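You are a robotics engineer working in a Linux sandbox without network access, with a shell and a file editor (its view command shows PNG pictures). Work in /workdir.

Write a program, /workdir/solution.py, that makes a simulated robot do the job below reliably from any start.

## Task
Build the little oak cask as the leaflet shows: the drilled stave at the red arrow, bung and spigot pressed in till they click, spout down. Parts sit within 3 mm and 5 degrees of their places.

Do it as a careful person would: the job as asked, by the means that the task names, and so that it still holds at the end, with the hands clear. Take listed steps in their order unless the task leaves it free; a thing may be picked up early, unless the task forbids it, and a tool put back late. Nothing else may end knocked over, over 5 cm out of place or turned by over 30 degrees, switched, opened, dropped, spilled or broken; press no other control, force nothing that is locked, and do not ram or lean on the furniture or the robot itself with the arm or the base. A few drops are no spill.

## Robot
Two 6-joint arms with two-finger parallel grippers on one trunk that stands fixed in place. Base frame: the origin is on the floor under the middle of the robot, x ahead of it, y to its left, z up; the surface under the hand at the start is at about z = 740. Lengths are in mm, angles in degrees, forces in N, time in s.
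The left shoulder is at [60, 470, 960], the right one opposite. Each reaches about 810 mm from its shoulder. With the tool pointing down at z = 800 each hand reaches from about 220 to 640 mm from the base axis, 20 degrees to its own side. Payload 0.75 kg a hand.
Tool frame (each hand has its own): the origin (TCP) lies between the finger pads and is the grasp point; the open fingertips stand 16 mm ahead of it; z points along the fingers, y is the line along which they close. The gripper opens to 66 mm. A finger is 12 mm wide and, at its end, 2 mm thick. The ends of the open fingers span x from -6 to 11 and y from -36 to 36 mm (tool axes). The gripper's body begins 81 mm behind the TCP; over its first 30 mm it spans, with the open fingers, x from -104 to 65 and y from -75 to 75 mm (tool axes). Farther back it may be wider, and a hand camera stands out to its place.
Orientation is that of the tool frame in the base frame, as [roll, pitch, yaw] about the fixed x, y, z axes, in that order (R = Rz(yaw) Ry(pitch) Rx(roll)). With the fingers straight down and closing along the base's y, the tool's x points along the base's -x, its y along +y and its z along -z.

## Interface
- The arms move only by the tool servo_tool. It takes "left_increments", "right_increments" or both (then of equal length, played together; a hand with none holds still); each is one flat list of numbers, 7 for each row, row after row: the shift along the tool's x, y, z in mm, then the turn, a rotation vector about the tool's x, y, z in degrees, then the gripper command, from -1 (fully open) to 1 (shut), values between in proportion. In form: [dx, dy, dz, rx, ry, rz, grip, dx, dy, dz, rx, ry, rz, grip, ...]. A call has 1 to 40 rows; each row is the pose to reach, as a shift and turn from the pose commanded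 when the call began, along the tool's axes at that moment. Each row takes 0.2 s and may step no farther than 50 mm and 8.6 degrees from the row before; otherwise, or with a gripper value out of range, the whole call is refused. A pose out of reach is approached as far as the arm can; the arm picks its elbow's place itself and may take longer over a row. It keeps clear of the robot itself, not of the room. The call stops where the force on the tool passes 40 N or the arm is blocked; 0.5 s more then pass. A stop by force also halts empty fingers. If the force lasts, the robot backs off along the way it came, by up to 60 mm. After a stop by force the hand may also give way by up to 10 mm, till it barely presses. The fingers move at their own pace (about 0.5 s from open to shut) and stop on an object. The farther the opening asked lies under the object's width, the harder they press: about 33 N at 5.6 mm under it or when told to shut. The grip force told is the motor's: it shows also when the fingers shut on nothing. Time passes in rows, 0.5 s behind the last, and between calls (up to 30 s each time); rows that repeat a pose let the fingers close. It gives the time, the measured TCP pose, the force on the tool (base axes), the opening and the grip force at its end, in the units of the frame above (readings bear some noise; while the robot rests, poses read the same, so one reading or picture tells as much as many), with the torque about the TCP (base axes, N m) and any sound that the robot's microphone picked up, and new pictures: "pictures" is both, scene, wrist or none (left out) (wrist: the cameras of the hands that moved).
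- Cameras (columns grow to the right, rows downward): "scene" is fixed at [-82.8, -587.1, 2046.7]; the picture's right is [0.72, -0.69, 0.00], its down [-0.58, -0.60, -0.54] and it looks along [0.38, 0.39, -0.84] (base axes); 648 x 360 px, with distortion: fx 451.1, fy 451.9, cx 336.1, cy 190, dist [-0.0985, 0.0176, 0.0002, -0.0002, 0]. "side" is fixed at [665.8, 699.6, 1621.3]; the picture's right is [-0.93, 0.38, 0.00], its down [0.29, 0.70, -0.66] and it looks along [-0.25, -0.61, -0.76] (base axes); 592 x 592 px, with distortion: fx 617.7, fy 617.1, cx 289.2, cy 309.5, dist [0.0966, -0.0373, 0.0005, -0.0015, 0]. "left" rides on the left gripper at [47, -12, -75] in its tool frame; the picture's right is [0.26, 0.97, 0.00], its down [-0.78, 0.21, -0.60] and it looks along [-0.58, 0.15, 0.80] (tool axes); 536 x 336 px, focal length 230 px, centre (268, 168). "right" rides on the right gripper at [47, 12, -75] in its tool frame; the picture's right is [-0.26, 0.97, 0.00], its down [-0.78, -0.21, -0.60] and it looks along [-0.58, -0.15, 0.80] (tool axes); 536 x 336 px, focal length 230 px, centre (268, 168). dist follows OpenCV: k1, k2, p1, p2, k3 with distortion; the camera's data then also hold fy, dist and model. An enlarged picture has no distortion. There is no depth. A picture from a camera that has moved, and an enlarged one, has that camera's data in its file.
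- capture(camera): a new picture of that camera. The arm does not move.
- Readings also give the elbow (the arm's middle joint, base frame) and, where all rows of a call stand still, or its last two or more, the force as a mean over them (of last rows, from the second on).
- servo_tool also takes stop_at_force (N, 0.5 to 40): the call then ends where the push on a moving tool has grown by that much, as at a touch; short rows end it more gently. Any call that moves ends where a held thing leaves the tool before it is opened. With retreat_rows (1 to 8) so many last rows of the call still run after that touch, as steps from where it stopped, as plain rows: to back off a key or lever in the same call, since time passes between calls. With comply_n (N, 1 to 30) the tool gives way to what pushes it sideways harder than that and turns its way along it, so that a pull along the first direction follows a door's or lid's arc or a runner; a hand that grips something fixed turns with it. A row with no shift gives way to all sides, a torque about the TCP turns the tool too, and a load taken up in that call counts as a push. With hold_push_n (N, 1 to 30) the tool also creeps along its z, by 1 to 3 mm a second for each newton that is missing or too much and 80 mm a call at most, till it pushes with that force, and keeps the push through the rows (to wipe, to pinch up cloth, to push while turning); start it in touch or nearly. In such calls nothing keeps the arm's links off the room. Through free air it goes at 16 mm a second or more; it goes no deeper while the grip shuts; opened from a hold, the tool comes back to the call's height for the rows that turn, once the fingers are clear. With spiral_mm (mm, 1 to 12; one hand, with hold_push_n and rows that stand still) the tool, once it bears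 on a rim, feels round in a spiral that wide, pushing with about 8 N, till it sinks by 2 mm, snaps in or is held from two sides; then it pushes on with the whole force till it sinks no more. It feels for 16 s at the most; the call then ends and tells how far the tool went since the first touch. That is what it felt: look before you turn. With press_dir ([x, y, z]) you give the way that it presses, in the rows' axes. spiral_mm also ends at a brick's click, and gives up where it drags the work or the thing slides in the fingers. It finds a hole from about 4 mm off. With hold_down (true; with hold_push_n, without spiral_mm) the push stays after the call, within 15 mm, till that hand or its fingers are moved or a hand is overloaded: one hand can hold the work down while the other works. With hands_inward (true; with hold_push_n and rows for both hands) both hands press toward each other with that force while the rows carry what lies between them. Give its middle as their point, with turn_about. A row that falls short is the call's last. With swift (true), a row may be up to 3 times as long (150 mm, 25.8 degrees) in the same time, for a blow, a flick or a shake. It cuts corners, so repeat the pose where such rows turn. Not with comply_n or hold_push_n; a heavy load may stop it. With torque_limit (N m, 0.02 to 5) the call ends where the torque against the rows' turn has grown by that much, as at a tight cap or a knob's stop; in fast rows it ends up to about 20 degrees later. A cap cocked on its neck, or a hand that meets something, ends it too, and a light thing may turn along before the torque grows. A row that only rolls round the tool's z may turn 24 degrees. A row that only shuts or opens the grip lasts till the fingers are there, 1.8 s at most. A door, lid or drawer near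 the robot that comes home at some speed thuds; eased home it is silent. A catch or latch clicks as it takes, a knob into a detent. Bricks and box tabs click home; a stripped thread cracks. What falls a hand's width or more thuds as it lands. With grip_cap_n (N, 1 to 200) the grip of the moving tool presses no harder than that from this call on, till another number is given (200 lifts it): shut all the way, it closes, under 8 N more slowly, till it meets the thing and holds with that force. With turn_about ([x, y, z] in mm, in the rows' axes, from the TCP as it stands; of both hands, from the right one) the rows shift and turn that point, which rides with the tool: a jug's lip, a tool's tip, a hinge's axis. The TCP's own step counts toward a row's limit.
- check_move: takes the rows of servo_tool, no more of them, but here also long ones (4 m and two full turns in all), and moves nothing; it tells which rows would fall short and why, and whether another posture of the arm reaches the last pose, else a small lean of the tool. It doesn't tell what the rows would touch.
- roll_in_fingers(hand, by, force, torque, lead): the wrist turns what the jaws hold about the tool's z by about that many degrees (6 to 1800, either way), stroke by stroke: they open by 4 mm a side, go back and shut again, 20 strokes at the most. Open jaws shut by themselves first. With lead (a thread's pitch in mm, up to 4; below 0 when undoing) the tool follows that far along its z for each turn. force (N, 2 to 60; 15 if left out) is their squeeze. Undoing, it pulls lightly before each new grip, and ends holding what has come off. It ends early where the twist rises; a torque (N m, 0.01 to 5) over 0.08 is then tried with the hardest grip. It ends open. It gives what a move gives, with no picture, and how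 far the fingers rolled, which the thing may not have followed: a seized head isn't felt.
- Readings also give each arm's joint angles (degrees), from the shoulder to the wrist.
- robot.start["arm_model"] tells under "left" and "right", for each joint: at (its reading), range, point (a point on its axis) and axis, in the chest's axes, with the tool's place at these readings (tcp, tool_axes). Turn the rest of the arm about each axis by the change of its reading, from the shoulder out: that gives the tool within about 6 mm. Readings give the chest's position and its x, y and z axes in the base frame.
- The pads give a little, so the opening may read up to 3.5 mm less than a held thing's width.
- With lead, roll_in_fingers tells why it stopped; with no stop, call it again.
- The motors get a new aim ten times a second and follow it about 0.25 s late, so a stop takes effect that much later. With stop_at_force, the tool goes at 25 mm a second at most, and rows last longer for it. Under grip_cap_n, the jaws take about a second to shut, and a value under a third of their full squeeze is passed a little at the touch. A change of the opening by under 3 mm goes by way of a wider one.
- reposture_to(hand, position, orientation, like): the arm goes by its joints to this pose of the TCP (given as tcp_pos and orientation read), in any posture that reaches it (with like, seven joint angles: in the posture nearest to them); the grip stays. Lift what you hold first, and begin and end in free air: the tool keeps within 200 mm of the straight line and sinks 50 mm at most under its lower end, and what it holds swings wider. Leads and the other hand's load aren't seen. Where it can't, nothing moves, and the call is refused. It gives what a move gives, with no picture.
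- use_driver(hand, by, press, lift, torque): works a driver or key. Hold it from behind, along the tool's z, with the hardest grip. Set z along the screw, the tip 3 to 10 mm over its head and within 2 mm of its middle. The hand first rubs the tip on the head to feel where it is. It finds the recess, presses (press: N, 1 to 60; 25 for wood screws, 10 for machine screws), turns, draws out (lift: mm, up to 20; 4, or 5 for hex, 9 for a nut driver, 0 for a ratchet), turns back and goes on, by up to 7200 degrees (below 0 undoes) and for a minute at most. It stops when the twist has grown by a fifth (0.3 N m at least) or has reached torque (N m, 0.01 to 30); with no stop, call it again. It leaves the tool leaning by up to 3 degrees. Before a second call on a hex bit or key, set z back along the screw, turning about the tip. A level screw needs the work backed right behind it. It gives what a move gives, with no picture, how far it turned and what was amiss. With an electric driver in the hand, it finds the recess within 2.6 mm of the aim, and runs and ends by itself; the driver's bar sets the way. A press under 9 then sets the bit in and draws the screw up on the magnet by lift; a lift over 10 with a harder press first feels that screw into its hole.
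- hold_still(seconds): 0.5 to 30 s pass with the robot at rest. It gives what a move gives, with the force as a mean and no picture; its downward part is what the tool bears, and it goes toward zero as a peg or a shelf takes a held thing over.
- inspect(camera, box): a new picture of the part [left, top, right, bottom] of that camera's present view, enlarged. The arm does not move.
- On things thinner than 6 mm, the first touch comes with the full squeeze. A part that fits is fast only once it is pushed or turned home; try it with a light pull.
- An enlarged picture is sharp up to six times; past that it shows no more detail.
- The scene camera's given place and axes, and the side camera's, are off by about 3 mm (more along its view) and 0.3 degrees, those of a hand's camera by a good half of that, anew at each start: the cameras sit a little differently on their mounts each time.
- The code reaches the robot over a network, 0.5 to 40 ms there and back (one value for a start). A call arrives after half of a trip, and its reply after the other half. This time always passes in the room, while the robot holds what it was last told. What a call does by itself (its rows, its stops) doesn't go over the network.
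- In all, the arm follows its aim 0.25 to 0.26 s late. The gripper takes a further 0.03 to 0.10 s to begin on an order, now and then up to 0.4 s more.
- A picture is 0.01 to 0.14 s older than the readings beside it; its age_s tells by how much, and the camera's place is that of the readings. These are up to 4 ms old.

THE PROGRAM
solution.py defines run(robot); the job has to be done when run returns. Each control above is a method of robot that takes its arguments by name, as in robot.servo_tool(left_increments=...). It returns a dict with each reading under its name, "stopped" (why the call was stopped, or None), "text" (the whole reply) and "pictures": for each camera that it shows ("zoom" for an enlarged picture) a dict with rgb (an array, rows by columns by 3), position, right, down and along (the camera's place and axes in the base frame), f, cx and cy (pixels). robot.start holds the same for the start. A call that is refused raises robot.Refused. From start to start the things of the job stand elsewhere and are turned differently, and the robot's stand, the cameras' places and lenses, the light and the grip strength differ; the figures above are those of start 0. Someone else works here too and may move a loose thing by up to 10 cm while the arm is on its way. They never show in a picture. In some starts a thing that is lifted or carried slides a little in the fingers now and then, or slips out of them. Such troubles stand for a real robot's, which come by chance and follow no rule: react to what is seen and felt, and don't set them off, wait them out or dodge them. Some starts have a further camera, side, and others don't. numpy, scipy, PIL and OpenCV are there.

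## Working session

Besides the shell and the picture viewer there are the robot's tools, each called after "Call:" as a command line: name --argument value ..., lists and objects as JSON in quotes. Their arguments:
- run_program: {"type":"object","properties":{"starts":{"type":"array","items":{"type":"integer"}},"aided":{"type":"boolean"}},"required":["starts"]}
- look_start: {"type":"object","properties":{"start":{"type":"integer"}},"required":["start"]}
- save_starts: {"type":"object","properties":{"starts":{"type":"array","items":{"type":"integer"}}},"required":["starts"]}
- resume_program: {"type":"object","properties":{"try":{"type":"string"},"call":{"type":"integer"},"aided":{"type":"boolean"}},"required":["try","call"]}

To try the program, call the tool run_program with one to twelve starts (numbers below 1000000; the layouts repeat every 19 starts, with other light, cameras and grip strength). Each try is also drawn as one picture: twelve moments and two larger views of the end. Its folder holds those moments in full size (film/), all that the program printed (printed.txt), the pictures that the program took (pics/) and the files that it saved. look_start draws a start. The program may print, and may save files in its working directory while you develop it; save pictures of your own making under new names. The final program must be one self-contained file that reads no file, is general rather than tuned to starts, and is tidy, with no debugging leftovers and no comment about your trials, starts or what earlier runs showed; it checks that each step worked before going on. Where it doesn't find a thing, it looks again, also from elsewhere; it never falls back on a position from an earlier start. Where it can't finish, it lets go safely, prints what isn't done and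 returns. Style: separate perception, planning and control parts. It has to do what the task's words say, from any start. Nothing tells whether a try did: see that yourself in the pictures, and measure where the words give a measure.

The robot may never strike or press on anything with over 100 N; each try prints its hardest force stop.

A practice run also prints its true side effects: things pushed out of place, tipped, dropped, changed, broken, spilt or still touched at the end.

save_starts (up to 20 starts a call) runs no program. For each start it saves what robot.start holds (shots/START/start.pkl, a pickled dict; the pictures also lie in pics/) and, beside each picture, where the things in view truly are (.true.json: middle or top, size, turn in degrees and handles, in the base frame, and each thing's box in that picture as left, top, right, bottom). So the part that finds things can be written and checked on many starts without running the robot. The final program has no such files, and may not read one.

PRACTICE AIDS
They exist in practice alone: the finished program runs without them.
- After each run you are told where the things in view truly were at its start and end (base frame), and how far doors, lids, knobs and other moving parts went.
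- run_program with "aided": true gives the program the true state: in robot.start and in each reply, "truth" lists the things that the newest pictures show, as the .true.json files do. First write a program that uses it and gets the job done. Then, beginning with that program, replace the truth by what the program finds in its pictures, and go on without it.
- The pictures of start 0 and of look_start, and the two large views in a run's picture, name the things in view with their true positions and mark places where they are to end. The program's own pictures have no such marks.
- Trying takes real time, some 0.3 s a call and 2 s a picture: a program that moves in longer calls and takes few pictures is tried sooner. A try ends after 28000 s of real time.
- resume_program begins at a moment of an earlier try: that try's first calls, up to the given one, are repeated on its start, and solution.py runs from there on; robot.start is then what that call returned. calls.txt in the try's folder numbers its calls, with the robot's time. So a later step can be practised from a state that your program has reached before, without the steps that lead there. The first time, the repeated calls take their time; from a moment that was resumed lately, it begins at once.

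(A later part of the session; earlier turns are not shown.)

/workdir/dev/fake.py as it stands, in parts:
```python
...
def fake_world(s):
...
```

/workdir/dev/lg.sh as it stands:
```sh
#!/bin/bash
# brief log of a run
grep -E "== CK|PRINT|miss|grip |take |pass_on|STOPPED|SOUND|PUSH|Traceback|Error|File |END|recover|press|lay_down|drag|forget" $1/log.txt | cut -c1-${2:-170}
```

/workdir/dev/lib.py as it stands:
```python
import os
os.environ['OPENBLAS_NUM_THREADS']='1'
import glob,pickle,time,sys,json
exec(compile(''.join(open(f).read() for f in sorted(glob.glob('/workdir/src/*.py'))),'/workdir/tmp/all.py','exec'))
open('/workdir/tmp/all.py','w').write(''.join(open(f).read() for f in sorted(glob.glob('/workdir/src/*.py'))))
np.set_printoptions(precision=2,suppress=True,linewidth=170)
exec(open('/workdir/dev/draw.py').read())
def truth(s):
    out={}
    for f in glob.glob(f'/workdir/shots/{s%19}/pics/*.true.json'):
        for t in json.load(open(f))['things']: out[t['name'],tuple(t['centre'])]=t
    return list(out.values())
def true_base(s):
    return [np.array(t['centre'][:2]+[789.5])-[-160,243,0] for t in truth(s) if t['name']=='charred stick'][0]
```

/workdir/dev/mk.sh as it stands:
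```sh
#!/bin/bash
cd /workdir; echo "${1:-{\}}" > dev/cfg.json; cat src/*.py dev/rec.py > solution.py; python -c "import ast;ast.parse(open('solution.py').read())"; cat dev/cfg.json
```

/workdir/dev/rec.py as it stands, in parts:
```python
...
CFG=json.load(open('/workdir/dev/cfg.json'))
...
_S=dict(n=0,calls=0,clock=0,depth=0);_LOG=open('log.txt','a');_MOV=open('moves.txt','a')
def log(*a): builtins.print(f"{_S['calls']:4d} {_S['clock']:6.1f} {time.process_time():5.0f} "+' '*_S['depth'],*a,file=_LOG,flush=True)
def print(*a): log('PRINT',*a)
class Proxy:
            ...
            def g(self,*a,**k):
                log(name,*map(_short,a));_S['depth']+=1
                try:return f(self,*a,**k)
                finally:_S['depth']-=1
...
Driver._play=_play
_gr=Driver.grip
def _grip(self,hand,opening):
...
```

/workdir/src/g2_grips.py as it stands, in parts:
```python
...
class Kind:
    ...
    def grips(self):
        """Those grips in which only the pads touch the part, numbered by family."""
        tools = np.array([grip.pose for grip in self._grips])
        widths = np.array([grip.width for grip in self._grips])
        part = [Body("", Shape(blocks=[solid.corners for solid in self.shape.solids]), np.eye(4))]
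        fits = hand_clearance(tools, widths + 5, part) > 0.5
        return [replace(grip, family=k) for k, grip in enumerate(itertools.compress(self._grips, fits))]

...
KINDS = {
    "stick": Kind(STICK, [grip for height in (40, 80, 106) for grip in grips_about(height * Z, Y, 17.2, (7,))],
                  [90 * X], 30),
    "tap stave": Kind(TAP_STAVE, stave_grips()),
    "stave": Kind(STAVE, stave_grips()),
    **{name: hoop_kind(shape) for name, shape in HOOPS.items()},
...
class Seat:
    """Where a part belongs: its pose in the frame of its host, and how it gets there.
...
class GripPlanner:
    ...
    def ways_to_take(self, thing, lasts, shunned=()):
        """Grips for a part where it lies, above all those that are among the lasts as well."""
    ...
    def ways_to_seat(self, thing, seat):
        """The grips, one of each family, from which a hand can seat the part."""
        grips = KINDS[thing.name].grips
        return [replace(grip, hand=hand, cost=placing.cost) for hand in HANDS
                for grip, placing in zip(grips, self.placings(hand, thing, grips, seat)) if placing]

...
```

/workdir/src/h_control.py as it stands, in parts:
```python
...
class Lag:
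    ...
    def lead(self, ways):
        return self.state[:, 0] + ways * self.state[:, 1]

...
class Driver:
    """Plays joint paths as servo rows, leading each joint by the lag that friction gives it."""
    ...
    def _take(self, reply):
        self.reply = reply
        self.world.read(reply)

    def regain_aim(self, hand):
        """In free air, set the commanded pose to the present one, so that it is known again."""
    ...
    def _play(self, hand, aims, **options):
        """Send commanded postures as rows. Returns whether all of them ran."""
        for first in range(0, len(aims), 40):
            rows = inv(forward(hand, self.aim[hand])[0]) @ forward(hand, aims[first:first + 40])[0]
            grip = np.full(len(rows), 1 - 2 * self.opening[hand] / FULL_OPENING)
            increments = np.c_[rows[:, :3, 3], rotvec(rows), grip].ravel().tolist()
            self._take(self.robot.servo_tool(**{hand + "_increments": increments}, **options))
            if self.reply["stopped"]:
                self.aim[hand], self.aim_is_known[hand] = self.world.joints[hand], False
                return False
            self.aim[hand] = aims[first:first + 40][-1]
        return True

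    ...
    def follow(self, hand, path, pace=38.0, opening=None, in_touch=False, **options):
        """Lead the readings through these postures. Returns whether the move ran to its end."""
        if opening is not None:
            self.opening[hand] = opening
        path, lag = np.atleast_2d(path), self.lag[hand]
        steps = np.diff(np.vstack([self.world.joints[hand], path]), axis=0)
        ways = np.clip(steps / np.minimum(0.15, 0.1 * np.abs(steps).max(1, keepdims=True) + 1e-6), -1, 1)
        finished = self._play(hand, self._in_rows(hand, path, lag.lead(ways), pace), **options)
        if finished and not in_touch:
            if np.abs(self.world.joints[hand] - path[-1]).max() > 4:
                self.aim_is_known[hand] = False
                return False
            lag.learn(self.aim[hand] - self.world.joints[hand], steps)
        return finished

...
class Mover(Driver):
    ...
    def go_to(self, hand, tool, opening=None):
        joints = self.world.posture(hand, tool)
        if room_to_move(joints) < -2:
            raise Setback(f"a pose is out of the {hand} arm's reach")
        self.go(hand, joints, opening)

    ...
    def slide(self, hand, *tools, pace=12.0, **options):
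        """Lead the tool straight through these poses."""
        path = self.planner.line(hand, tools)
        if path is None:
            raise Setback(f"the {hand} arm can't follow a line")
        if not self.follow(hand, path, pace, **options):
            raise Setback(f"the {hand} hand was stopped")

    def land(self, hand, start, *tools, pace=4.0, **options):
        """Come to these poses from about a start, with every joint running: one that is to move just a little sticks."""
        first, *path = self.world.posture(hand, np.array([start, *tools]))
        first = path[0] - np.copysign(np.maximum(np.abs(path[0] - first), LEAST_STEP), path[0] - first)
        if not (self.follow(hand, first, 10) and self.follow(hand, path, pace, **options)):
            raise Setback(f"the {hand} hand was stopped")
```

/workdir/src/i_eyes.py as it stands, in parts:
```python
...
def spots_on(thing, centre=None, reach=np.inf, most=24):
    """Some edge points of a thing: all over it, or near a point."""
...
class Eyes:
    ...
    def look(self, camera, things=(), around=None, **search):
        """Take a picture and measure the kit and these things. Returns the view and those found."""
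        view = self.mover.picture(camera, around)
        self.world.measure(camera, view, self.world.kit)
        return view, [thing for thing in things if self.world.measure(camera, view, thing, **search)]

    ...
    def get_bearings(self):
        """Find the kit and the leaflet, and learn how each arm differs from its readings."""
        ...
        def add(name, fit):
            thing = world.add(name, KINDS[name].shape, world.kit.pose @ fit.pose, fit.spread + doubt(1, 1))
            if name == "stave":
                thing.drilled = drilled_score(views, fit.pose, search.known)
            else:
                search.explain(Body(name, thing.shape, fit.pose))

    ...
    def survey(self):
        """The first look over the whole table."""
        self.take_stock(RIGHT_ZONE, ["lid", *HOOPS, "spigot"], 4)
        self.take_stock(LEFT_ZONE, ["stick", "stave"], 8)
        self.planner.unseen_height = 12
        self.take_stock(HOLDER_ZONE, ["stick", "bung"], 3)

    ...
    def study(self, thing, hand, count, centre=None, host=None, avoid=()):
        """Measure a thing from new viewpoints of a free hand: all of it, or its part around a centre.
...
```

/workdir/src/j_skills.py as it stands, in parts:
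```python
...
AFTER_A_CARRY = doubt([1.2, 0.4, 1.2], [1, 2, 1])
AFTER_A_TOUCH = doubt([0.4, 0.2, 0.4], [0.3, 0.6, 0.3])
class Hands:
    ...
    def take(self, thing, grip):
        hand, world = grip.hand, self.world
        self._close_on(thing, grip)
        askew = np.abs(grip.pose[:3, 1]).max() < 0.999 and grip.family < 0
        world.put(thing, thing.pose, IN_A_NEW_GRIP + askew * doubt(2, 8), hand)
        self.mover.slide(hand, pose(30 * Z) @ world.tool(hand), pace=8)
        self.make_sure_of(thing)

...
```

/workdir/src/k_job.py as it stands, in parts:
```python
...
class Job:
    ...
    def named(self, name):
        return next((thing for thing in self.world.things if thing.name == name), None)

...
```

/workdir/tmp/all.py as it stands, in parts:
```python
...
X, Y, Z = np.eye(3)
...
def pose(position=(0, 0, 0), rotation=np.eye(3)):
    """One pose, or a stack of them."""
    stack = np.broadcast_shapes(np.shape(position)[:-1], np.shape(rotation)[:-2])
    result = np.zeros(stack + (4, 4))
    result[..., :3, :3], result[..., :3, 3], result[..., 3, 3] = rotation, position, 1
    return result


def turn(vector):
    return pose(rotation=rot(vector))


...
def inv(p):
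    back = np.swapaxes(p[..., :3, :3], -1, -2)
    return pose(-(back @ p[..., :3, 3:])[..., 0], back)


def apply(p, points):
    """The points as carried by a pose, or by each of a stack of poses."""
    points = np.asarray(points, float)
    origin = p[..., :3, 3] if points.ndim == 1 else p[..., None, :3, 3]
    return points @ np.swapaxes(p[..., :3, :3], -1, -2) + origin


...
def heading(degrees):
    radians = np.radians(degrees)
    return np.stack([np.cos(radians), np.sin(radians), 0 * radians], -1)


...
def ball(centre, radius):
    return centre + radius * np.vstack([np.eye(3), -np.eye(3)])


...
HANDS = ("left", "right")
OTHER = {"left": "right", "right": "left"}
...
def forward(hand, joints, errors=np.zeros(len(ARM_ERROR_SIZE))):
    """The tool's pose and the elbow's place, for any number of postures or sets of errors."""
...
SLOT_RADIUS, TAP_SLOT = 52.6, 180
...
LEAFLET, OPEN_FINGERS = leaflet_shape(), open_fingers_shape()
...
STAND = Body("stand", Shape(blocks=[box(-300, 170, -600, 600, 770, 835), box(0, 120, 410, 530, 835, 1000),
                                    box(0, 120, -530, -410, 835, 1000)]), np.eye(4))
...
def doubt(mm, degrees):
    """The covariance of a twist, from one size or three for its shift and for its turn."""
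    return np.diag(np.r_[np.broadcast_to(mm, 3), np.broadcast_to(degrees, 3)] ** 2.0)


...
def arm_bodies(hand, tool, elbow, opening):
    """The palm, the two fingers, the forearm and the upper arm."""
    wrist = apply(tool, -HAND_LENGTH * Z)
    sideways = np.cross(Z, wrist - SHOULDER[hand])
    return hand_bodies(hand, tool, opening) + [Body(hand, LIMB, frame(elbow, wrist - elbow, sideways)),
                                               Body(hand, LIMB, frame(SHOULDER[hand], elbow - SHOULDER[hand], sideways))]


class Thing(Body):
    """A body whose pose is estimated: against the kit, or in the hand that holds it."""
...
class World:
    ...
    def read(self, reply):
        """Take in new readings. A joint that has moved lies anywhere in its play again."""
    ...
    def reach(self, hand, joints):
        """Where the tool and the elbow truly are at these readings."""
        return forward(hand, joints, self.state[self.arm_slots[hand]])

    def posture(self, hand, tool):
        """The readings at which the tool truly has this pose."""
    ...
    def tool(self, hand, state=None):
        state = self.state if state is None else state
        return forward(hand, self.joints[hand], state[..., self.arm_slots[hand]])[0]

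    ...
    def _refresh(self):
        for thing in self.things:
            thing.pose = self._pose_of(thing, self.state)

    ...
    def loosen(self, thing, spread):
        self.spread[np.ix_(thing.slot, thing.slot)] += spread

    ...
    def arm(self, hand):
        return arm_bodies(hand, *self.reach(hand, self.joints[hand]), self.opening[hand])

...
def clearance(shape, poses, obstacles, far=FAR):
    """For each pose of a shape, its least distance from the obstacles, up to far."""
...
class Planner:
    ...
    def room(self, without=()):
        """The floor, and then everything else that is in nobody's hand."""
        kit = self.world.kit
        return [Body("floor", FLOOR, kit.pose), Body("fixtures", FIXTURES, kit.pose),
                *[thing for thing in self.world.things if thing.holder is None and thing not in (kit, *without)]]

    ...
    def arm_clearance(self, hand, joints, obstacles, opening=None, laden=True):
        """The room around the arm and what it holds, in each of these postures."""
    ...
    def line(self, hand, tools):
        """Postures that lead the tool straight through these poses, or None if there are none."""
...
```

```bash
cd /workdir && python - <<'EOF'
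import json,numpy as np
np.set_printoptions(precision=1,suppress=True,linewidth=200)
for s,calls in ((1,(73,74,75,76,77,78,79,80,84)),(3,(158,159,160,161,193,194,195,203,205,207)),(0,(573,574))):
    print('start',s)
    for l in open(f'runs/017_start{s}/moves.txt'):
        m=json.loads(l)
        if m[0] in calls:print(m[0],m[1],m[2],np.array(m[3]),np.array(m[4]),'F',np.array(m[5]),m[7])
EOF
sed -n '73,80p' runs/017_start1/calls.txt | cut -c1-400; grep -E "^ +(7[2-9]) " runs/017_start1/log.txt | cut -c1-200
```

```text
start 1
73 left True [-45.8  39.   85.8 146.9  22.2  29.3] [-45.4  37.7  87.3 146.9  22.4  29.7] F [-5.3  3.7  1. ] 16.2
74 left True [-45.9  40.7  84.9 147.1  21.9  29.1] [-45.3  37.8  87.2 147.6  22.4  29.1] F [-3.8  3.6  1.8] 16.2
75 right True [ 27.5  42.9  92.9 111.7  55.4 -40.2] [ 60.   57.9  66.3 156.3  23.9 -55.8] F [-0.5 -2.9  1.9] 65.7
76 left True [-45.9  41.5  84.5 146.9  21.9  29.5] [-45.4  37.9  87.  147.   22.3  29.8] F [-4.9  4.8  1.4] 16.2
77 left True [-14.7 -28.1 103.7  -0.   85.1  -0.3] [-11.7 -32.  104.6  -2.   85.5   2. ] F [ 3.3 -1.7  3.1] 16.2
79 right False [ 24.1  59.   51.1  80.8  69.7 -26. ] [ 63.2  70.4  40.1 167.   10.2 -64.2] F [ -2.2 -11.6   4.3] 65.7
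80 left True [-47.2  43.9  84.5 149.2  21.5  28.4] [-45.1  37.1  86.7 142.7  24.8  28. ] F [-3.8  5.1  8.7] 16.2
84 left False [-47.4  45.6  84.5 150.9  19.9  29.9] [-45.2  36.4  88.1 142.4  25.6  26.4] F [-2.3  4.1  5.7] 16.2
start 3
158 right True [  52.3   57.2   50.    81.6   23.8 -100.2] [ 52.4  57.9  50.7  81.2  24.3 -99.2] F [-4.8 -7.4  4.4] 11.5
159 right True [ 52.4  53.4  48.7  75.1  25.4 -91.8] [ 52.6  57.3  50.3  74.2  25.5 -91.2] F [  3.1   3.7 -10.6] 11.1
161 right False [ 49.1  50.7  62.4  84.6  29.2 -94.2] [ 49.1  50.7  62.4  84.6  29.2 -94.2] F [-5.5 -5.8  1.4] 10.8
195 left True [-58.6  35.4  86.4  63.8  24.5 -51.3] [-57.3  34.4  83.8  58.4  25.6 -49.7] F [ 1.3 -1.8  2.6] 66.1
203 left False [-47.   39.1  75.5  10.   25.7 -19.2] [-46.7  41.2  75.8  10.2  25.7 -20. ] F [ 6.6 -6.9 -3.1] 66.1
205 left False [-27.2  63.2  33.  -58.1  58.8 143. ] [-27.5  63.7  34.3 -57.6  58.6 142.8] F [-7.5  3.5  1.2] 66.1
207 left False [-30.1  56.2  42.1 -51.3  54.5 134.8] [-29.8  58.8  42.  -51.1  54.8 134.8] F [13.  -6.7 -2.2] 66.1
start 0
574 right True [ 54.1  47.6  57.5  55.7  43.7 124.9] [ 55.   48.8  56.3  52.5  43.6 120.9] F [ 8.   7.2 -3.4] 13.0
73 231.0 s servo_tool
74 234.8 s servo_tool
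75 240.8 s servo_tool
76 242.1 s servo_tool
77 253.8 s servo_tool
78 256.8 s servo_tool
79 257.6 s servo_tool
80 264.5 s servo_tool
  72  221.2    83  v36 right f514 | kit 132/0.71/132 d1.1,0.3 | stick 13/0.42/13 d1.4,2.1
  72  221.2    83  == CK stick S(-180) seated 0
  72  221.2    83  seat stick@[-161.  246.   52.] S(-180) P(c0.1,s0,o30)
  73  231.0    85   study stick@[ 1.  4. 95.] right 2 . . .
  73  231.0    88  PRINT the stick isn't where it was
  73  231.0    88  recover .
  73  231.0    88  == CK stick S(-180) seated 0
  73  231.0    88  seat stick@[ 1.  4. 95.] S(-180) P(c0.1,s0,o30)
  74  234.8    88   study stick@[ 1.  3. 95.] right 2 . . .
  75  240.8    93  PRINT the right arm was stopped on its way
  75  240.8    93  recover .
  75  240.8    93  == CK stick S(-180) seated 0
  75  240.8    93  seat stick@[ 1.  2. 95.] S(-180) P(c0.1,s0,o30)
  76  242.1    93   study stick@[ 1.  3. 94.] right 2 . . .
  79  257.6    98  PRINT the right arm was stopped on its way
  79  257.6    98  recover .
  79  257.6    98  == CK stick S(-180) seated 0
  79  257.6    98  seat stick@[-216.  369.  358.] S(-180) P(c0.1,s0,o30)
```

View /workdir/runs/017_start1/film.png

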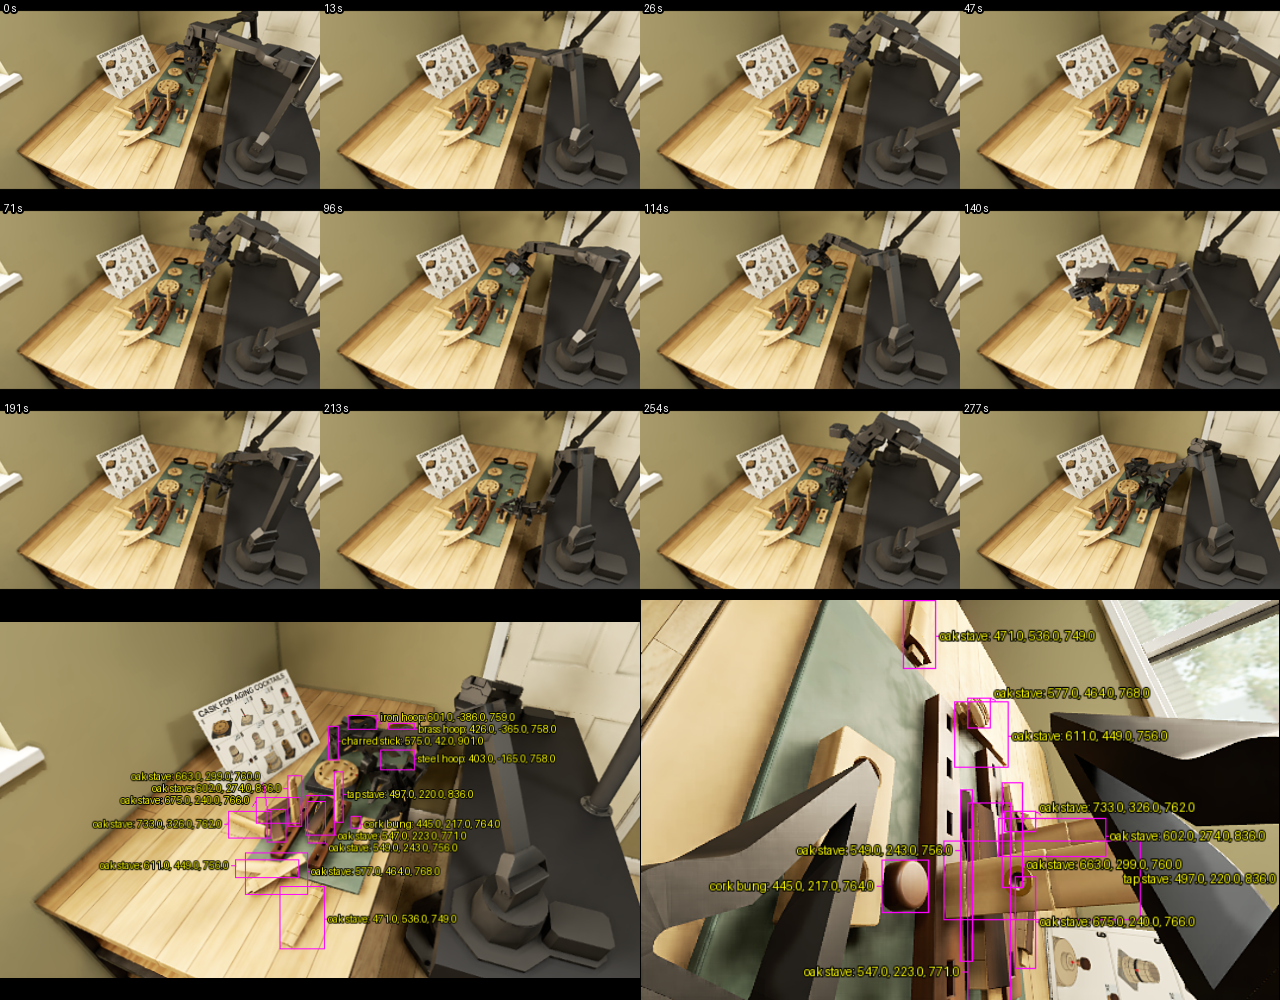

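```bash
cd /workdir && cat > dev/ck.py <<'EOF'
# load a checkpoint offline (needs dev/lib.py)
def load_ck(f):
    ck=pickle.load(open(f,'rb'));start=pickle.load(open(os.path.dirname(f)+'/start.pkl','rb'))
    class R: pass
    r=R();r.start=start;J=Job(r);w=J.world;vars(w).update(ck['w']);vars(J.mover).update(ck['m']);vars(J).update(ck['j']);J.planner.unseen_height=ck['unseen'];w.things=[]
    for h in ck.get('lag',()):vars(J.mover.lag[h]).update(ck['lag'][h])
    for d in ck['things']:
        t=w.kit if d['name']=='kit' else Thing(d['name'],LEAFLET if d['name']=='leaflet' else KINDS[d['name']].shape,0);vars(t).update(d);w.things.append(t)
    return J
def moves(run): return [[np.array(x) if isinstance(x,list) else x for x in json.loads(l)] for l in open(run+'/moves.txt')]
EOF
cat > tmp/a.py <<'EOF'
exec(open('dev/lib.py').read());exec(open('dev/ck.py').read())
for s,ck,calls in ((1,73,(75,79,80,84)),(3,190,(195,203,205,207)),(0,573,(574,))):
    J=load_ck(f'runs/017_start{s}/ck{ck:04d}.pkl');w=J.world;print('start',s,'errs',[w.state[w.arm_slots[h]][:6] for h in HANDS])
    for m in moves(f'runs/017_start{s}'):
        if m[0]<=ck: continue
        w.joints[m[1]]=m[4];w._refresh()
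        if m[0] in calls:
            h=m[1];o=w.arm(OTHER[h]);me=w.arm(h)
            print(m[0],h,'tool',w.tool(h)[:3,3],'other',w.tool(OTHER[h])[:3,3],'room',J.planner.arm_clearance(h,m[4][None],J.planner.room()))
            print(np.array([[clearance(a.shape,a.pose[None],[b],99)[0] for b in o+[STAND]] for a in me]).round(0))
EOF
python tmp/a.py
```

```text
start 1 errs [array([ 0.98, -0.02,  0.46, -2.94, -0.7 , -1.77]), array([ 0.14, -0.37,  0.06, -0.67, -1.1 ,  0.84])]
75 right tool [390.   176.49 855.15] other [564.03  38.8  929.56] room [20.12]
[[ 10  54  61   4  99  99]
 [ 17  87  87   9  99  99]
 [ 52  99  99  85  99  99]
 [ 51  60  99  85  99  87]
 [ 99  99  99  99  99 -48]]
79 right tool [398.83 231.   859.2 ] other [ 306.03  408.56 1149.92] room [25.]
[[ 99  99  99  99  99  99]
 [ 99  99  99  99  99  99]
 [ 99  99  99  99  99  99]
 [ 99  99  99  99  99  74]
 [ 99  99  99  99  99 -47]]
80 left tool [573.57  47.88 945.09] other [398.83 231.   859.2 ] room [25.]
[[-16  17  59  48  99  99]
 [ 79  99  99  99  99  99]
 [ 83  99  99  99  99  99]
 [ 10  15  99  52  99  99]
 [ 99  99  99  99  99 -52]]
84 left tool [570.39  52.18 944.24] other [398.83 231.   859.2 ] room [25.]
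[[-16  15  56  46  99  99]
 [ 79  99  99  99  99  99]
 [ 81  99  99  99  99  99]
 [  9  14  99  51  99  99]
 [ 99  99  99  99  99 -51]]
start 3 errs [array([-1.25, -0.21,  0.63,  4.44,  0.56, -0.67]), array([ 0.5 ,  0.11, -0.34, -0.92,  1.49,  2.59])]
195 left tool [450.34 -20.27 906.55] other [565.03 -74.23 956.64] room [13.1]
[[ 77  99  99  99  99  99]
 [ 99  98  96  99  99  99]
 [ 99  99  99  99  99  99]
 [ 99  99  99  99  99  99]
 [ 99  99  99  99  99 -50]]
203 left tool [497.66  16.26 848.28] other [568.75 -71.61 958.6 ] room [25.]
[[ 99  52  52  99  99  99]
 [ 99  99  99  99  99  99]
 [ 99  93  86  99  99  99]
 [ 99  99  99  99  99  99]
 [ 99  99  99  99  99 -53]]
205 left tool [589.23  21.02 877.26] other [566.66 -71.98 957.1 ] room [25.]
[[ 99  81  81  99  99  99]
 [ 99  74  74  99  99  99]
 [ 99  95  95  99  99  99]
 [ 99  99  99  99  99  99]
 [ 99  99  99  99  99 -46]]
207 left tool [574.06  19.55 871.95] other [567.08 -71.49 959.15] room [25.]
[[ 99  72  72  99  99  99]
 [ 99  76  76  99  99  99]
 [ 99  97  97  99  99  99]
 [ 99  99  99  99  99  99]
 [ 99  99  99  99  99 -48]]
start 0 errs [array([ 0.48, -0.05, -0.14, -1.48,  0.18,  1.83]), array([ 1.4 ,  0.01, -0.06, -4.65, -1.28,  3.62])]
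574 right tool [345.62 150.28 903.65] other [384.33 -91.54 940.87] room [25.]
[[ -7  19   5  14  99  99]
 [ 45  99  56  94  99  99]
 [ 23  99  62  50  99  99]
 [-10  37   5  48  99  99]
 [ 99  99  99  99  99 -51]]
```

```bash
cd /workdir && cat > tmp/a.py <<'EOF'
exec(open('dev/lib.py').read());exec(open('dev/ck.py').read())
prev={}
for m in moves('runs/017_start0'):
    h=m[1]
    if h in prev and (78<m[0]<112 or 250<m[0]<280) and h=='left':
        print(m[0],'step',m[4]-prev[h][4],'daim',m[3]-prev[h][3],'lead',m[3]-m[4],'tcp',forward(h,m[4])[0][:3,3].round(1))
    prev[h]=m
    if m[0] in(80,81,82,251,252):print(h,m[4])
EOF
python tmp/a.py; cat tmp/e1.py | head -40
```

```text
80 step [-1.31  0.83 -1.94  3.35  2.4  -5.34] daim [-1.25  0.75 -1.91  2.87  3.09 -4.62] lead [-0.36 -0.76 -0.8   0.37 -0.02 -0.33] tcp [508.4 -27.4 922. ]
left [-53.44  43.4   60.93  31.3   37.98 -45.08]
81 step [ 0.68  0.72  1.62  0.86 -1.6  -1.58] daim [ 1.33  0.85  2.09  1.07 -1.92 -1.46] lead [ 0.29 -0.62 -0.32  0.59 -0.34 -0.2 ] tcp [512.2 -20.7 905.6]
left [-52.76  44.12  62.55  32.16  36.38 -46.66]
85 step [-0.36 -0.08 -0.31 -1.89 -0.76  3.31] daim [-0.92 -1.73 -0.81 -2.55 -0.48  3.92] lead [-0.27 -2.28 -0.82 -0.08 -0.06  0.41] tcp [507.2 -28.4 908.1]
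86 step [ 0.75  0.45  0.64  1.8  -1.79 -1.9 ] daim [ 1.04  2.1   2.23  2.33 -2.41 -3.03] lead [ 0.02 -0.64  0.77  0.46 -0.68 -0.72] tcp [515.4 -24.  903.1]
90 step [ 0.88 -1.18  1.98 -4.97 -2.05  7.9 ] daim [ 1.21 -2.97  1.2  -5.55 -1.83  8.92] lead [ 0.35 -2.43 -0.01 -0.12 -0.46  0.29] tcp [512.4 -21.5 901.8]
91 step [-0.79 -0.71 -0.36 -1.16  0.91  1.03] daim [-1.35 -0.49 -1.39 -0.66  1.21  0.73] lead [-0.21 -2.21 -1.05  0.38 -0.16 -0.01] tcp [504.7 -27.7 909.9]
92 step [ 0.71  0.87  0.73  3.07 -2.18 -3.21] daim [ 1.08  2.49  2.15  2.51 -2.84 -3.08] lead [ 0.16 -0.59  0.38 -0.17 -0.82  0.12] tcp [514.  -22.9 901.1]
96 step [ 1.06 -1.3   1.33 -5.54 -1.89  8.13] daim [ 1.19 -3.03  0.79 -5.91 -1.25  9.05] lead [ 0.28 -2.33 -0.16 -0.55 -0.18  1.03] tcp [514.  -20.8 906.3]
97 step [-0.83 -0.49 -0.19 -0.53  0.95  0.65] daim [-1.35 -0.45 -1.35 -0.69  1.25  0.62] lead [-0.24 -2.28 -1.33 -0.71  0.11  1.  ] tcp [506.3 -26.1 911. ]
98 step [ 0.72  0.87  0.74  1.05 -2.22 -1.28] daim [ 1.06  2.58  2.06  2.07 -2.82 -2.59] lead [ 0.1  -0.57 -0.01  0.31 -0.5  -0.31] tcp [512.8 -22.6 900.8]
102 step [ 1.03 -1.04  0.68 -6.22 -0.98  8.9 ] daim [ 1.2  -2.82  0.36 -7.03 -0.45  9.99] lead [ 0.27 -2.34 -0.33 -0.5   0.03  0.79] tcp [513.4 -20.6 906.8]
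103 step [-0.78 -0.89  0.   -0.7   0.92  0.69] daim [-1.34 -0.46 -1.43 -0.56  1.28  0.48] lead [-0.29 -1.91 -1.76 -0.37  0.38  0.58] tcp [505.5 -25.6 914.7]
104 step [ 0.79  1.28  0.63  1.85 -2.35 -2.07] daim [ 1.03  2.77  1.96  1.94 -2.84 -2.36] lead [-0.05 -0.42 -0.44 -0.28 -0.1   0.28] tcp [514.1 -20.8 901.3]
108 step [ 0.46 -0.53 -0.46 -4.75  1.1   6.26] daim [ 0.86 -2.5  -1.19 -5.05  1.12  6.8 ] lead [ 0.36 -2.38 -1.16 -0.59 -0.08  0.82] tcp [513.  -20.3 906.5]
109 step [-0.82 -0.59 -0.83 -1.05  1.22  1.01] daim [-1.33 -0.48 -0.58 -0.54  0.97  0.45] lead [-0.15 -2.27 -0.91 -0.08 -0.34  0.26] tcp [505.9 -27.8 916.3]
110 step [ 0.94  0.84  1.57  1.62 -2.92 -1.62] daim [ 1.07  2.69  2.25  1.82 -3.1  -2.13] lead [-0.02 -0.42 -0.23  0.12 -0.52 -0.25] tcp [514.2 -20.3 902.3]
251 step [-1.46  0.05 -2.09  5.88 -1.59 -6.97] daim [-1.68 -1.82 -1.91  6.31 -2.06 -7.22] lead [-0.6  -2.56 -0.64 -0.41 -0.73 -0.13] tcp [456.9 -26.4 906.7]
left [-39.88  41.23  74.83 -69.13  42.64  93.08]
252 step [ 0.48  0.54  1.17 -1.85 -1.2   2.44] daim [ 1.23  2.48  1.85 -2.36 -0.95  3.06] lead [ 0.15 -0.61  0.04 -0.92 -0.48  0.49] tcp [461.4 -21.5 896.4]
left [-39.4   41.77  76.   -70.98  41.44  95.52]
255 step [-0.8  -0.43 -0.34  0.39  0.55 -1.04] daim [-1.26 -1.92 -1.83  1.27  1.17 -1.88] lead [-0.31 -2.11 -1.45 -0.03  0.14 -0.36] tcp [453.9 -28.  902.7]
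256 step [ 0.79  1.63  0.22 -2.52 -1.    2.9 ] daim [ 1.05  3.44  1.74 -3.   -1.34  4.07] lead [-0.05 -0.31  0.07 -0.52 -0.19  0.81] tcp [462.9 -23.4 888. ]
259 step [ 0.11 -0.9   0.05  0.67  0.35 -0.55] daim [ 0.28 -2.73 -0.8   1.27  0.81 -1.84] lead [ 0.12 -2.13 -0.78  0.09  0.27 -0.48] tcp [463.1 -22.5 896.4]
260 step [-0.89 -0.73 -0.63  1.81  0.77 -2.06] daim [-1.26 -0.69 -0.93  0.96  0.58 -1.29] lead [-0.24 -2.09 -1.08 -0.77  0.08  0.3 ] tcp [454.8 -29.  905.3]
261 step [ 0.8   1.64  0.6  -3.7  -1.09  3.88] daim [ 1.06  3.51  1.93 -3.29 -1.39  4.28] lead [ 0.02 -0.22  0.25 -0.35 -0.22  0.69] tcp [463.4 -24.7 890.3]
264 step [-0.02 -0.46 -0.69  3.    0.77 -2.95] daim [ 0.18 -2.71 -1.57  2.73  1.02 -3.52] lead [ 0.21 -2.47 -0.63 -0.62  0.04  0.13] tcp [462.2 -23.8 894.3]
265 step [-0.78 -1.02 -0.13  0.62  0.38 -1.  ] daim [-1.17 -0.68 -0.59  0.95  0.57 -1.23] lead [-0.18 -2.12 -1.1  -0.29  0.23 -0.1 ] tcp [455.2 -29.6 905.2]
266 step [ 0.71  1.43  0.8  -2.79 -1.23  3.08] daim [ 1.06  3.45  1.95 -3.08 -1.37  4.12] lead [ 0.17 -0.1   0.06 -0.58  0.09  0.94] tcp [462.7 -24.4 889.4]
269 step [ 0.17 -0.73  0.47  0.65  0.33 -0.35] daim [ 0.26 -2.89  0.3   0.87  0.52 -1.36] lead [ 0.25 -2.27 -0.12 -0.35  0.28 -0.07] tcp [461.9 -21.8 893.1]
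270 step [ 0.65 -0.77 -0.69  1.2   0.93 -1.47] daim [ 0.69 -0.68 -1.67  0.94  0.57 -1.3 ] lead [ 0.29 -2.18 -1.1  -0.61 -0.09  0.1 ] tcp [466.8 -18.5 904. ]
271 step [-0.55  1.7   0.59 -3.64 -1.13  3.96] daim [-0.98  3.46  1.92 -3.21 -1.45  4.2 ] lead [-0.14 -0.43  0.24 -0.18 -0.4   0.34] tcp [464.  -23.4 888.2]
273 step [-0.04 -0.9   0.23  1.25  0.39 -1.4 ] daim [ 0.21 -2.62 -0.13  1.03  0.92 -1.86] lead [ 0.12 -2.14 -0.12 -0.4   0.14 -0.13] tcp [461.8 -22.5 894.3]
274 step [-0.5  -0.61 -0.67  0.83  0.65 -1.22] daim [-0.95 -0.7  -1.7   0.97  0.69 -1.29] lead [-0.33 -2.24 -1.15 -0.26  0.17 -0.19] tcp [457.6 -27.5 904. ]
275 step [ 0.59  1.51  0.67 -2.95 -1.09  3.45] daim [ 1.    3.48  1.9  -3.03 -1.34  4.1 ] lead [ 0.08 -0.27  0.08 -0.34 -0.08  0.46] tcp [464.2 -23.4 888.4]
278 step [-0.01 -0.55  0.12  1.34  0.43 -1.4 ] daim [-0.41 -2.97  0.35  1.04  0.31 -1.63] lead [-0.32 -2.68  0.31 -0.64 -0.2   0.23] tcp [462.1 -22.3 891.3]
279 step [-0.55 -1.11 -0.69  1.21  0.59 -1.61] daim [-0.62 -0.69 -1.83  0.96  0.75 -1.33] lead [-0.38 -2.27 -0.83 -0.89 -0.04  0.51] tcp [458.  -27.6 905.8]
def experiment(J):
    w,m=J.world,J.mover;h='left';out={};t=w.held_by(h)[0]
    for slot in (180,72):
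        seat=Seat(w.kit,turn(slot*Z)@pose(SLOT_RADIUS*X),-Z,-14*Z,14,.5,(0,),14*X)
        G=inv(t.pose)@w.tool(h)
        if slot==72:
            ls=[g for g in J.grips.ways_to_seat(t,seat) if g.hand==h and g.pose[2,3]>100];G=min(ls,key=lambda g:g.cost).pose
        at=lambda a,b=0:seat.at(a+(0 if slot==180 else 60),b)@G
        m.go_to(h,at(50,1))
        for pace in (1.5,3,6):
            E=[]
            for k in range(10):
                m.land(h,at(45,1.3),at(35),pace);T=w.tool(h)@inv(at(35));tip=apply(at(35)@inv(G),seat.tip);E.append(np.r_[apply(T,tip)-tip,w.joints[h]-w.posture(h,at(35))])
            E=np.array(E);log(slot,pace,'first',E[0,:3],'mean',E[1:,:3].mean(0),'sd',E[1:].std(0))
        log(w.posture(h,at(35))-w.posture(h,at(45,1.3)),m.lag[h].state.T)
        E=[]
        for k in range(6):
            m.land(h,at(45,1.3),at(35),3);q=w.joints[h].copy();a=m.aim[h].copy();a[1]=q[1]+m.lag[h].lead(1)[1]
            m._play(h,a+np.outer(np.linspace(0.1,0.9,6),np.eye(6)[1]));E.append(w.joints[h]-q)
        log(np.array(E))
```

```bash
cd /workdir && cat > tmp/a.py <<'EOF'
exec(open('dev/lib.py').read());exec(open('dev/fake.py').read())
out={}
for s in (0,1,2,3,4,6,7,9,13,14,15,16):
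    w=fake_world(s);out[s]=[(t.name,inv(w.kit.pose)@t.pose) for t in w.things[2:]]
pickle.dump(out,open('dev/cheat.pkl','wb'));print({s:len(v) for s,v in out.items()})
EOF
python tmp/a.py
python - <<'EOF'
def sub(f,a,b):
    s=open(f).read();assert s.count(a)==1,(f,a);open(f,'w').write(s.replace(a,b))
sub('/workdir/src/h_control.py','''                self.aim_is_known[hand] = False
                return False
''','''                self.aim[hand], self.aim_is_known[hand] = self.world.joints[hand], False
                return False
''')
sub('/workdir/dev/rec.py','''_gr=Driver.grip''','''_fo=Driver.follow
def _follow(self,hand,path,*a,**k):
    q0=self.world.joints[hand];r=_fo(self,hand,path,*a,**k);path=np.atleast_2d(path)
    builtins.print(json.dumps([_S['calls'],hand,np.round(q0,3).tolist(),np.round(path,3).tolist(),np.round(self.world.joints[hand],3).tolist(),np.round(self.world.joints[OTHER[hand]],3).tolist()]),file=_PAT,flush=True)
    if not r or np.abs(self.world.joints[hand]-path[-1]).max()>3:log('SHORT',hand,self.world.joints[hand]-path[-1],self.reply['text'].replace('\\n',' ; ')[:420])
    return r
Driver.follow=_follow;_PAT=open('paths.txt','a')
def cheat(eyes):
    w=eyes.world
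    for n,p in pickle.load(open('/workdir/dev/cheat.pkl','rb'))[int(os.getcwd().split('start')[-1])%19]:w.add(n,KINDS[n].shape,w.kit.pose@p,doubt(2,2))
    eyes.planner.unseen_height=12
if CFG.get('cheat'):Eyes.survey=cheat
_gr=Driver.grip''')
EOF
sed -i 's/END|recover/END|SHORT|recover/' dev/lg.sh
cat > tmp/e2.py <<'EOF'
def experiment(J):
    w,m,E=J.world,J.mover,J.eyes;E.get_bearings();E.survey();rnd=np.random.default_rng(int(os.getcwd().split('start')[-1]))
    seat=Seat(w.kit,turn(180*Z)@pose(SLOT_RADIUS*X),-Z,-14*Z,14,(0,));t=J.named('tap stave')
    lasts=[g for g in J.grips.ways_to_seat(t,seat) if g.cost<1];fam={(g.hand,g.family) for g in lasts}
    E.study(t,'left',1)
    fs=[g for g in J.grips.ways_to_take(t,lasts) if (g.hand,g.family) in fam and g.cost<.8];g=fs[rnd.integers(len(fs))]
    J.hands.take(t,g);h=g.hand
    m.slide(h,pose(25*Z)@w.tool(h))
    at=lambda a,b=0:seat.at(a,b)@inv(t.pose)@w.tool(h)
    m.go_to(h,at(40));w.loosen(t,AFTER_A_CARRY)
    E.study(t,OTHER[h],2,apply(t.pose,seat.tip),None,[b for tool in(at(0),) for b in arm_bodies(h,*w.reach(h,w.posture(h,tool)),30)])
    def tip():return (apply(inv(w.kit.pose)@t.pose,seat.tip)-apply(seat.goal,seat.tip))
    def builtin(mm):
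        row=[0]*6+[1];m._take(m.robot.servo_tool(**{h+'_increments':row*3},hold_push_n=10,spiral_mm=mm,press_dir=(-Z@w.tool(h)[:3,:3]).tolist()));m.aim[h]=w.joints[h];m.aim_is_known[h]=False
    def own(off,over,R,turns):
        q0=w.posture(h,pose(off)@at(16));q1=w.posture(h,pose(off)@at(14-over));lead=m.lag[h].lead(np.clip((q1-q0)/.15,-1,1))
        s=np.linspace(0,1,34);r=R*np.minimum(np.sqrt(s/.85),(1-s)/.15)
        q=w.posture(h,pose(off+r[:,None]*heading(360*turns*s))@at(14-over))
        m._play(h,np.vstack([np.linspace(m.aim[h],q1+lead,6),q+lead]))
    for k in range(30):
        off=heading(rnd.uniform(0,360))*rnd.uniform(1,3.5);mode='ABCDE'[k%5]
        m.land(h,at(29),at(18));
        if k%3==0 or mode in'BD':w.loosen(t,AFTER_A_TOUCH);E.look(OTHER[h],[t],np.vstack([spots_on(t,apply(t.pose,seat.tip),60),ball(apply(t.pose,seat.tip),55)]))
        m.land(h,at(29),pose(off)@at(16));e0=tip();t0=_S['clock']
        if mode=='A':builtin(5)
        if mode=='B':own(off,4,7,3)
        if mode=='C':builtin(9)
        if mode=='D':own(off,8,10,3.5)
        if mode=='E':m.slide(h,pose(off)@at(-2),pace=4,in_touch=True)
        log('TRIAL',mode,'off',off[:2],'e0',e0,'end',tip(),'t',round(_S['clock']-t0,1))
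        if not m.follow(h,J.planner.line(h,[pose((32-tip()[2])*Z)@w.tool(h)]),6,in_touch=True):log('stuck')
        if tip()[2]<20:m.follow(h,J.planner.line(h,[pose((32-tip()[2])*Z)@w.tool(h)]),6,in_touch=True)
        m.regain_aim(h)
EOF
dev/mk.sh '{"exp":"/workdir/tmp/e2.py","cheat":1}'
```

```text
{0: 17, 1: 17, 2: 17, 3: 17, 4: 17, 6: 17, 7: 17, 9: 17, 13: 17, 14: 17, 15: 17, 16: 17}
{"exp":"/workdir/tmp/e2.py","cheat":1}
```

Call:
run_program --starts '[0,1,3,9]'

```text
start 0: the program ran to its end; ended at 678 s after 254 calls; force stops 0; side effects: cask stave is still touched; picture: runs/018_start0/film.png
truly, at the start (base frame, mm): tap stave middle [447.0, 170.0, 836.0], turned -90.0 degrees; oak stave middle [474.0, 140.0, 776.0], turned -72.0 degrees; oak stave middle [507.0, 350.0, 758.0], turned -176.0 degrees; oak stave middle [672.0, 308.0, 755.0], turned -89.0 degrees; oak stave middle [552.0, 224.0, 836.0], turned -90.0 degrees; oak stave middle [628.0, 254.0, 763.0], turned 154.0 degrees; oak stave middle [639.0, 70.0, 753.0], turned 31.0 degrees; oak stave middle [397.0, 364.0, 756.0], turned 121.0 degrees; oak stave middle [412.0, 404.0, 764.0], turned -169.0 degrees; oak stave middle [460.0, 228.0, 774.0], turned 80.0 degrees; iron hoop middle [566.0, -406.0, 760.0], turned 19.0 degrees; steel hoop middle [359.0, -115.0, 758.0], turned 96.0 degrees; brass hoop middle [355.0, -335.0, 758.0], turned -30.0 degrees; charred stick middle [358.0, 223.0, 813.0], turned -90.0 degrees; cask lid middle [600.0, -199.0, 766.0], turned -16.0 degrees; cork bung middle [321.0, 145.0, 764.0], turned -43.0 degrees
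truly, at the end (base frame, mm): tap stave middle [468.0, -20.0, 887.0], turned -90.0 degrees; oak stave middle [474.0, 140.0, 776.0], turned -72.0 degrees; oak stave middle [507.0, 350.0, 758.0], turned -176.0 degrees; oak stave middle [674.0, 308.0, 755.0], turned -89.0 degrees; oak stave middle [552.0, 224.0, 836.0], turned -90.0 degrees; oak stave middle [632.0, 252.0, 762.0], turned 150.0 degrees; oak stave middle [642.0, 68.0, 752.0], turned 29.0 degrees; oak stave middle [398.0, 363.0, 756.0], turned 120.0 degrees; oak stave middle [410.0, 413.0, 762.0], turned -170.0 degrees; oak stave middle [460.0, 227.0, 774.0], turned 80.0 degrees; iron hoop middle [566.0, -406.0, 760.0], turned 19.0 degrees; steel hoop middle [359.0, -115.0, 758.0], turned 96.0 degrees; brass hoop middle [355.0, -335.0, 758.0], turned -30.0 degrees; charred stick middle [358.0, 223.0, 813.0], turned -90.0 degrees; cask lid middle [600.0, -199.0, 766.0], turned -16.0 degrees; cork bung middle [321.0, 145.0, 764.0], turned -43.0 degrees
seated 0 cpu 40

start 1: the program ran to its end; ended at 657 s after 250 calls; force stops 0; side effects: none; picture: runs/018_start1/film.png
truly, at the start (base frame, mm): tap stave middle [497.0, 220.0, 836.0], turned -90.0 degrees; oak stave middle [547.0, 223.0, 771.0], turned 178.0 degrees; oak stave middle [577.0, 464.0, 768.0], turned 139.0 degrees; oak stave middle [733.0, 326.0, 762.0], turned -88.0 degrees; oak stave middle [602.0, 274.0, 836.0], turned -90.0 degrees; oak stave middle [663.0, 299.0, 760.0], turned -141.0 degrees; oak stave middle [675.0, 240.0, 766.0], turned 164.0 degrees; oak stave middle [471.0, 536.0, 749.0], turned -5.0 degrees; oak stave middle [611.0, 449.0, 756.0], turned -79.0 degrees; oak stave middle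 [549.0, 243.0, 756.0], turned -168.0 degrees; iron hoop middle [601.0, -386.0, 759.0], turned 52.0 degrees; steel hoop middle [403.0, -165.0, 758.0], turned -122.0 degrees; brass hoop middle [426.0, -365.0, 758.0], turned 6.0 degrees; charred stick middle [408.0, 273.0, 813.0], turned -90.0 degrees; cask lid middle [592.0, -197.0, 766.0], turned -59.0 degrees; cork bung middle [445.0, 217.0, 764.0], turned -34.0 degrees
truly, at the end (base frame, mm): tap stave middle [619.0, -13.0, 798.0], turned -82.0 degrees; oak stave middle [546.0, 224.0, 771.0], turned 178.0 degrees; oak stave middle [577.0, 465.0, 768.0], turned 139.0 degrees; oak stave middle [734.0, 326.0, 762.0], turned -89.0 degrees; oak stave middle [602.0, 274.0, 836.0], turned -90.0 degrees; oak stave middle [664.0, 299.0, 760.0], turned -141.0 degrees; oak stave middle [676.0, 239.0, 765.0], turned 163.0 degrees; oak stave middle [471.0, 536.0, 749.0], turned -5.0 degrees; oak stave middle [611.0, 449.0, 756.0], turned -79.0 degrees; oak stave middle [549.0, 243.0, 756.0], turned -168.0 degrees; iron hoop middle [601.0, -387.0, 759.0], turned 52.0 degrees; steel hoop middle [403.0, -165.0, 758.0], turned -123.0 degrees; brass hoop middle [426.0, -365.0, 758.0], turned 6.0 degrees; charred stick middle [408.0, 273.0, 813.0], turned -90.0 degrees; cask lid middle [592.0, -197.0, 766.0], turned -59.0 degrees; cork bung middle [445.0, 217.0, 764.0], turned -34.0 degrees
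seated 0 cpu 36

start 3: the program ran to its end; ended at 72 s after 24 calls; force stops 0; side effects: none; picture: runs/018_start3/film.png
truly, at the start (base frame, mm): tap stave middle [447.0, 120.0, 836.0], turned -90.0 degrees; oak stave middle [445.0, 21.0, 766.0], turned -88.0 degrees; oak stave middle [600.0, 325.0, 756.0], turned 38.0 degrees; oak stave middle [552.0, 228.0, 836.0], turned -90.0 degrees; oak stave middle [490.0, 257.0, 756.0], turned -172.0 degrees; oak stave middle [500.0, 198.0, 773.0], turned -169.0 degrees; oak stave middle [645.0, 87.0, 789.0], turned 103.0 degrees; oak stave middle [405.0, 393.0, 746.0], turned 117.0 degrees; oak stave middle [403.0, 349.0, 754.0], turned 118.0 degrees; oak stave middle [447.0, 174.0, 836.0], turned -90.0 degrees; iron hoop middle [548.0, -435.0, 760.0], turned 79.0 degrees; steel hoop middle [359.0, -235.0, 758.0], turned 86.0 degrees; brass hoop middle [340.0, -442.0, 756.0], turned -22.0 degrees; charred stick middle [358.0, 173.0, 813.0], turned -90.0 degrees; cask lid middle [554.0, -257.0, 766.0], turned -176.0 degrees; cork bung middle [358.0, 117.0, 771.0], turned -90.0 degrees
truly, at the end (base frame, mm): tap stave middle [447.0, 120.0, 836.0], turned -90.0 degrees; oak stave middle [445.0, 21.0, 766.0], turned -88.0 degrees; oak stave middle [600.0, 325.0, 756.0], turned 38.0 degrees; oak stave middle [552.0, 228.0, 836.0], turned -90.0 degrees; oak stave middle [490.0, 257.0, 756.0], turned -172.0 degrees; oak stave middle [500.0, 198.0, 773.0], turned -169.0 degrees; oak stave middle [645.0, 87.0, 789.0], turned 103.0 degrees; oak stave middle [405.0, 393.0, 746.0], turned 117.0 degrees; oak stave middle [403.0, 349.0, 754.0], turned 118.0 degrees; oak stave middle [447.0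, 174.0, 836.0], turned -90.0 degrees; iron hoop middle [548.0, -435.0, 760.0], turned 79.0 degrees; steel hoop middle [359.0, -235.0, 758.0], turned 86.0 degrees; brass hoop middle [340.0, -442.0, 756.0], turned -22.0 degrees; charred stick middle [358.0, 173.0, 813.0], turned -90.0 degrees; cask lid middle [554.0, -257.0, 766.0], turned -176.0 degrees; cork bung middle [358.0, 117.0, 771.0], turned -90.0 degrees
EXC 
  File "solution.py", line 2124, in _close_on
    mover.slide(hand, tool_at(22), opening=grip.opening)
    ~~~~~~~~~~~^^^^^^^^^^^^^^^^^^^^^^^^^^^^^^^^^^^^^^^^^
  File "solution.py", line 1874, in slide
    raise Setback(f"the {hand} hand was stopped")
<run_path>.Setback: the right hand was stopped

seated 0 cpu 17

start 9: the program ran to its end; ended at 660 s after 249 calls; force stops 0; side effects: none; picture: runs/018_start9/film.png
truly, at the start (base frame, mm): tap stave middle [397.0, 120.0, 836.0], turned -90.0 degrees; oak stave middle [471.0, 142.0, 773.0], turned 134.0 degrees; oak stave middle [380.0, 369.0, 763.0], turned 132.0 degrees; oak stave middle [558.0, 228.0, 756.0], turned -173.0 degrees; oak stave middle [654.0, 133.0, 772.0], turned -105.0 degrees; oak stave middle [502.0, 120.0, 836.0], turned -90.0 degrees; oak stave middle [652.0, 41.0, 769.0], turned -50.0 degrees; oak stave middle [367.0, 379.0, 746.0], turned -88.0 degrees; oak stave middle [365.0, 276.0, 774.0], turned 108.0 degrees; oak stave middle [397.0, 174.0, 836.0], turned -90.0 degrees; iron hoop middle [548.0, -441.0, 759.0], turned 82.0 degrees; steel hoop middle [323.0, -265.0, 758.0], turned -86.0 degrees; brass hoop middle [340.0, -488.0, 757.0], turned -142.0 degrees; charred stick middle [308.0, 173.0, 813.0], turned -90.0 degrees; cask lid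 middle [522.0, -253.0, 766.0], turned 138.0 degrees; cork bung middle [308.0, 117.0, 771.0], turned -90.0 degrees
truly, at the end (base frame, mm): tap stave middle [471.0, -54.0, 796.0], turned 147.0 degrees; oak stave middle [471.0, 142.0, 773.0], turned 134.0 degrees; oak stave middle [379.0, 369.0, 763.0], turned 133.0 degrees; oak stave middle [558.0, 228.0, 756.0], turned -173.0 degrees; oak stave middle [654.0, 133.0, 771.0], turned -105.0 degrees; oak stave middle [502.0, 120.0, 836.0], turned -90.0 degrees; oak stave middle [652.0, 41.0, 769.0], turned -50.0 degrees; oak stave middle [367.0, 379.0, 746.0], turned -88.0 degrees; oak stave middle [365.0, 276.0, 774.0], turned 108.0 degrees; oak stave middle [397.0, 174.0, 836.0], turned -90.0 degrees; iron hoop middle [548.0, -441.0, 759.0], turned 82.0 degrees; steel hoop middle [323.0, -265.0, 758.0], turned -86.0 degrees; brass hoop middle [340.0, -488.0, 757.0], turned -142.0 degrees; charred stick middle [308.0, 173.0, 813.0], turned -90.0 degrees; cask lid middle [522.0, -253.0, 766.0], turned 138.0 degrees; cork bung middle [308.0, 117.0, 771.0], turned -90.0 degrees
seated 0 cpu 35
```

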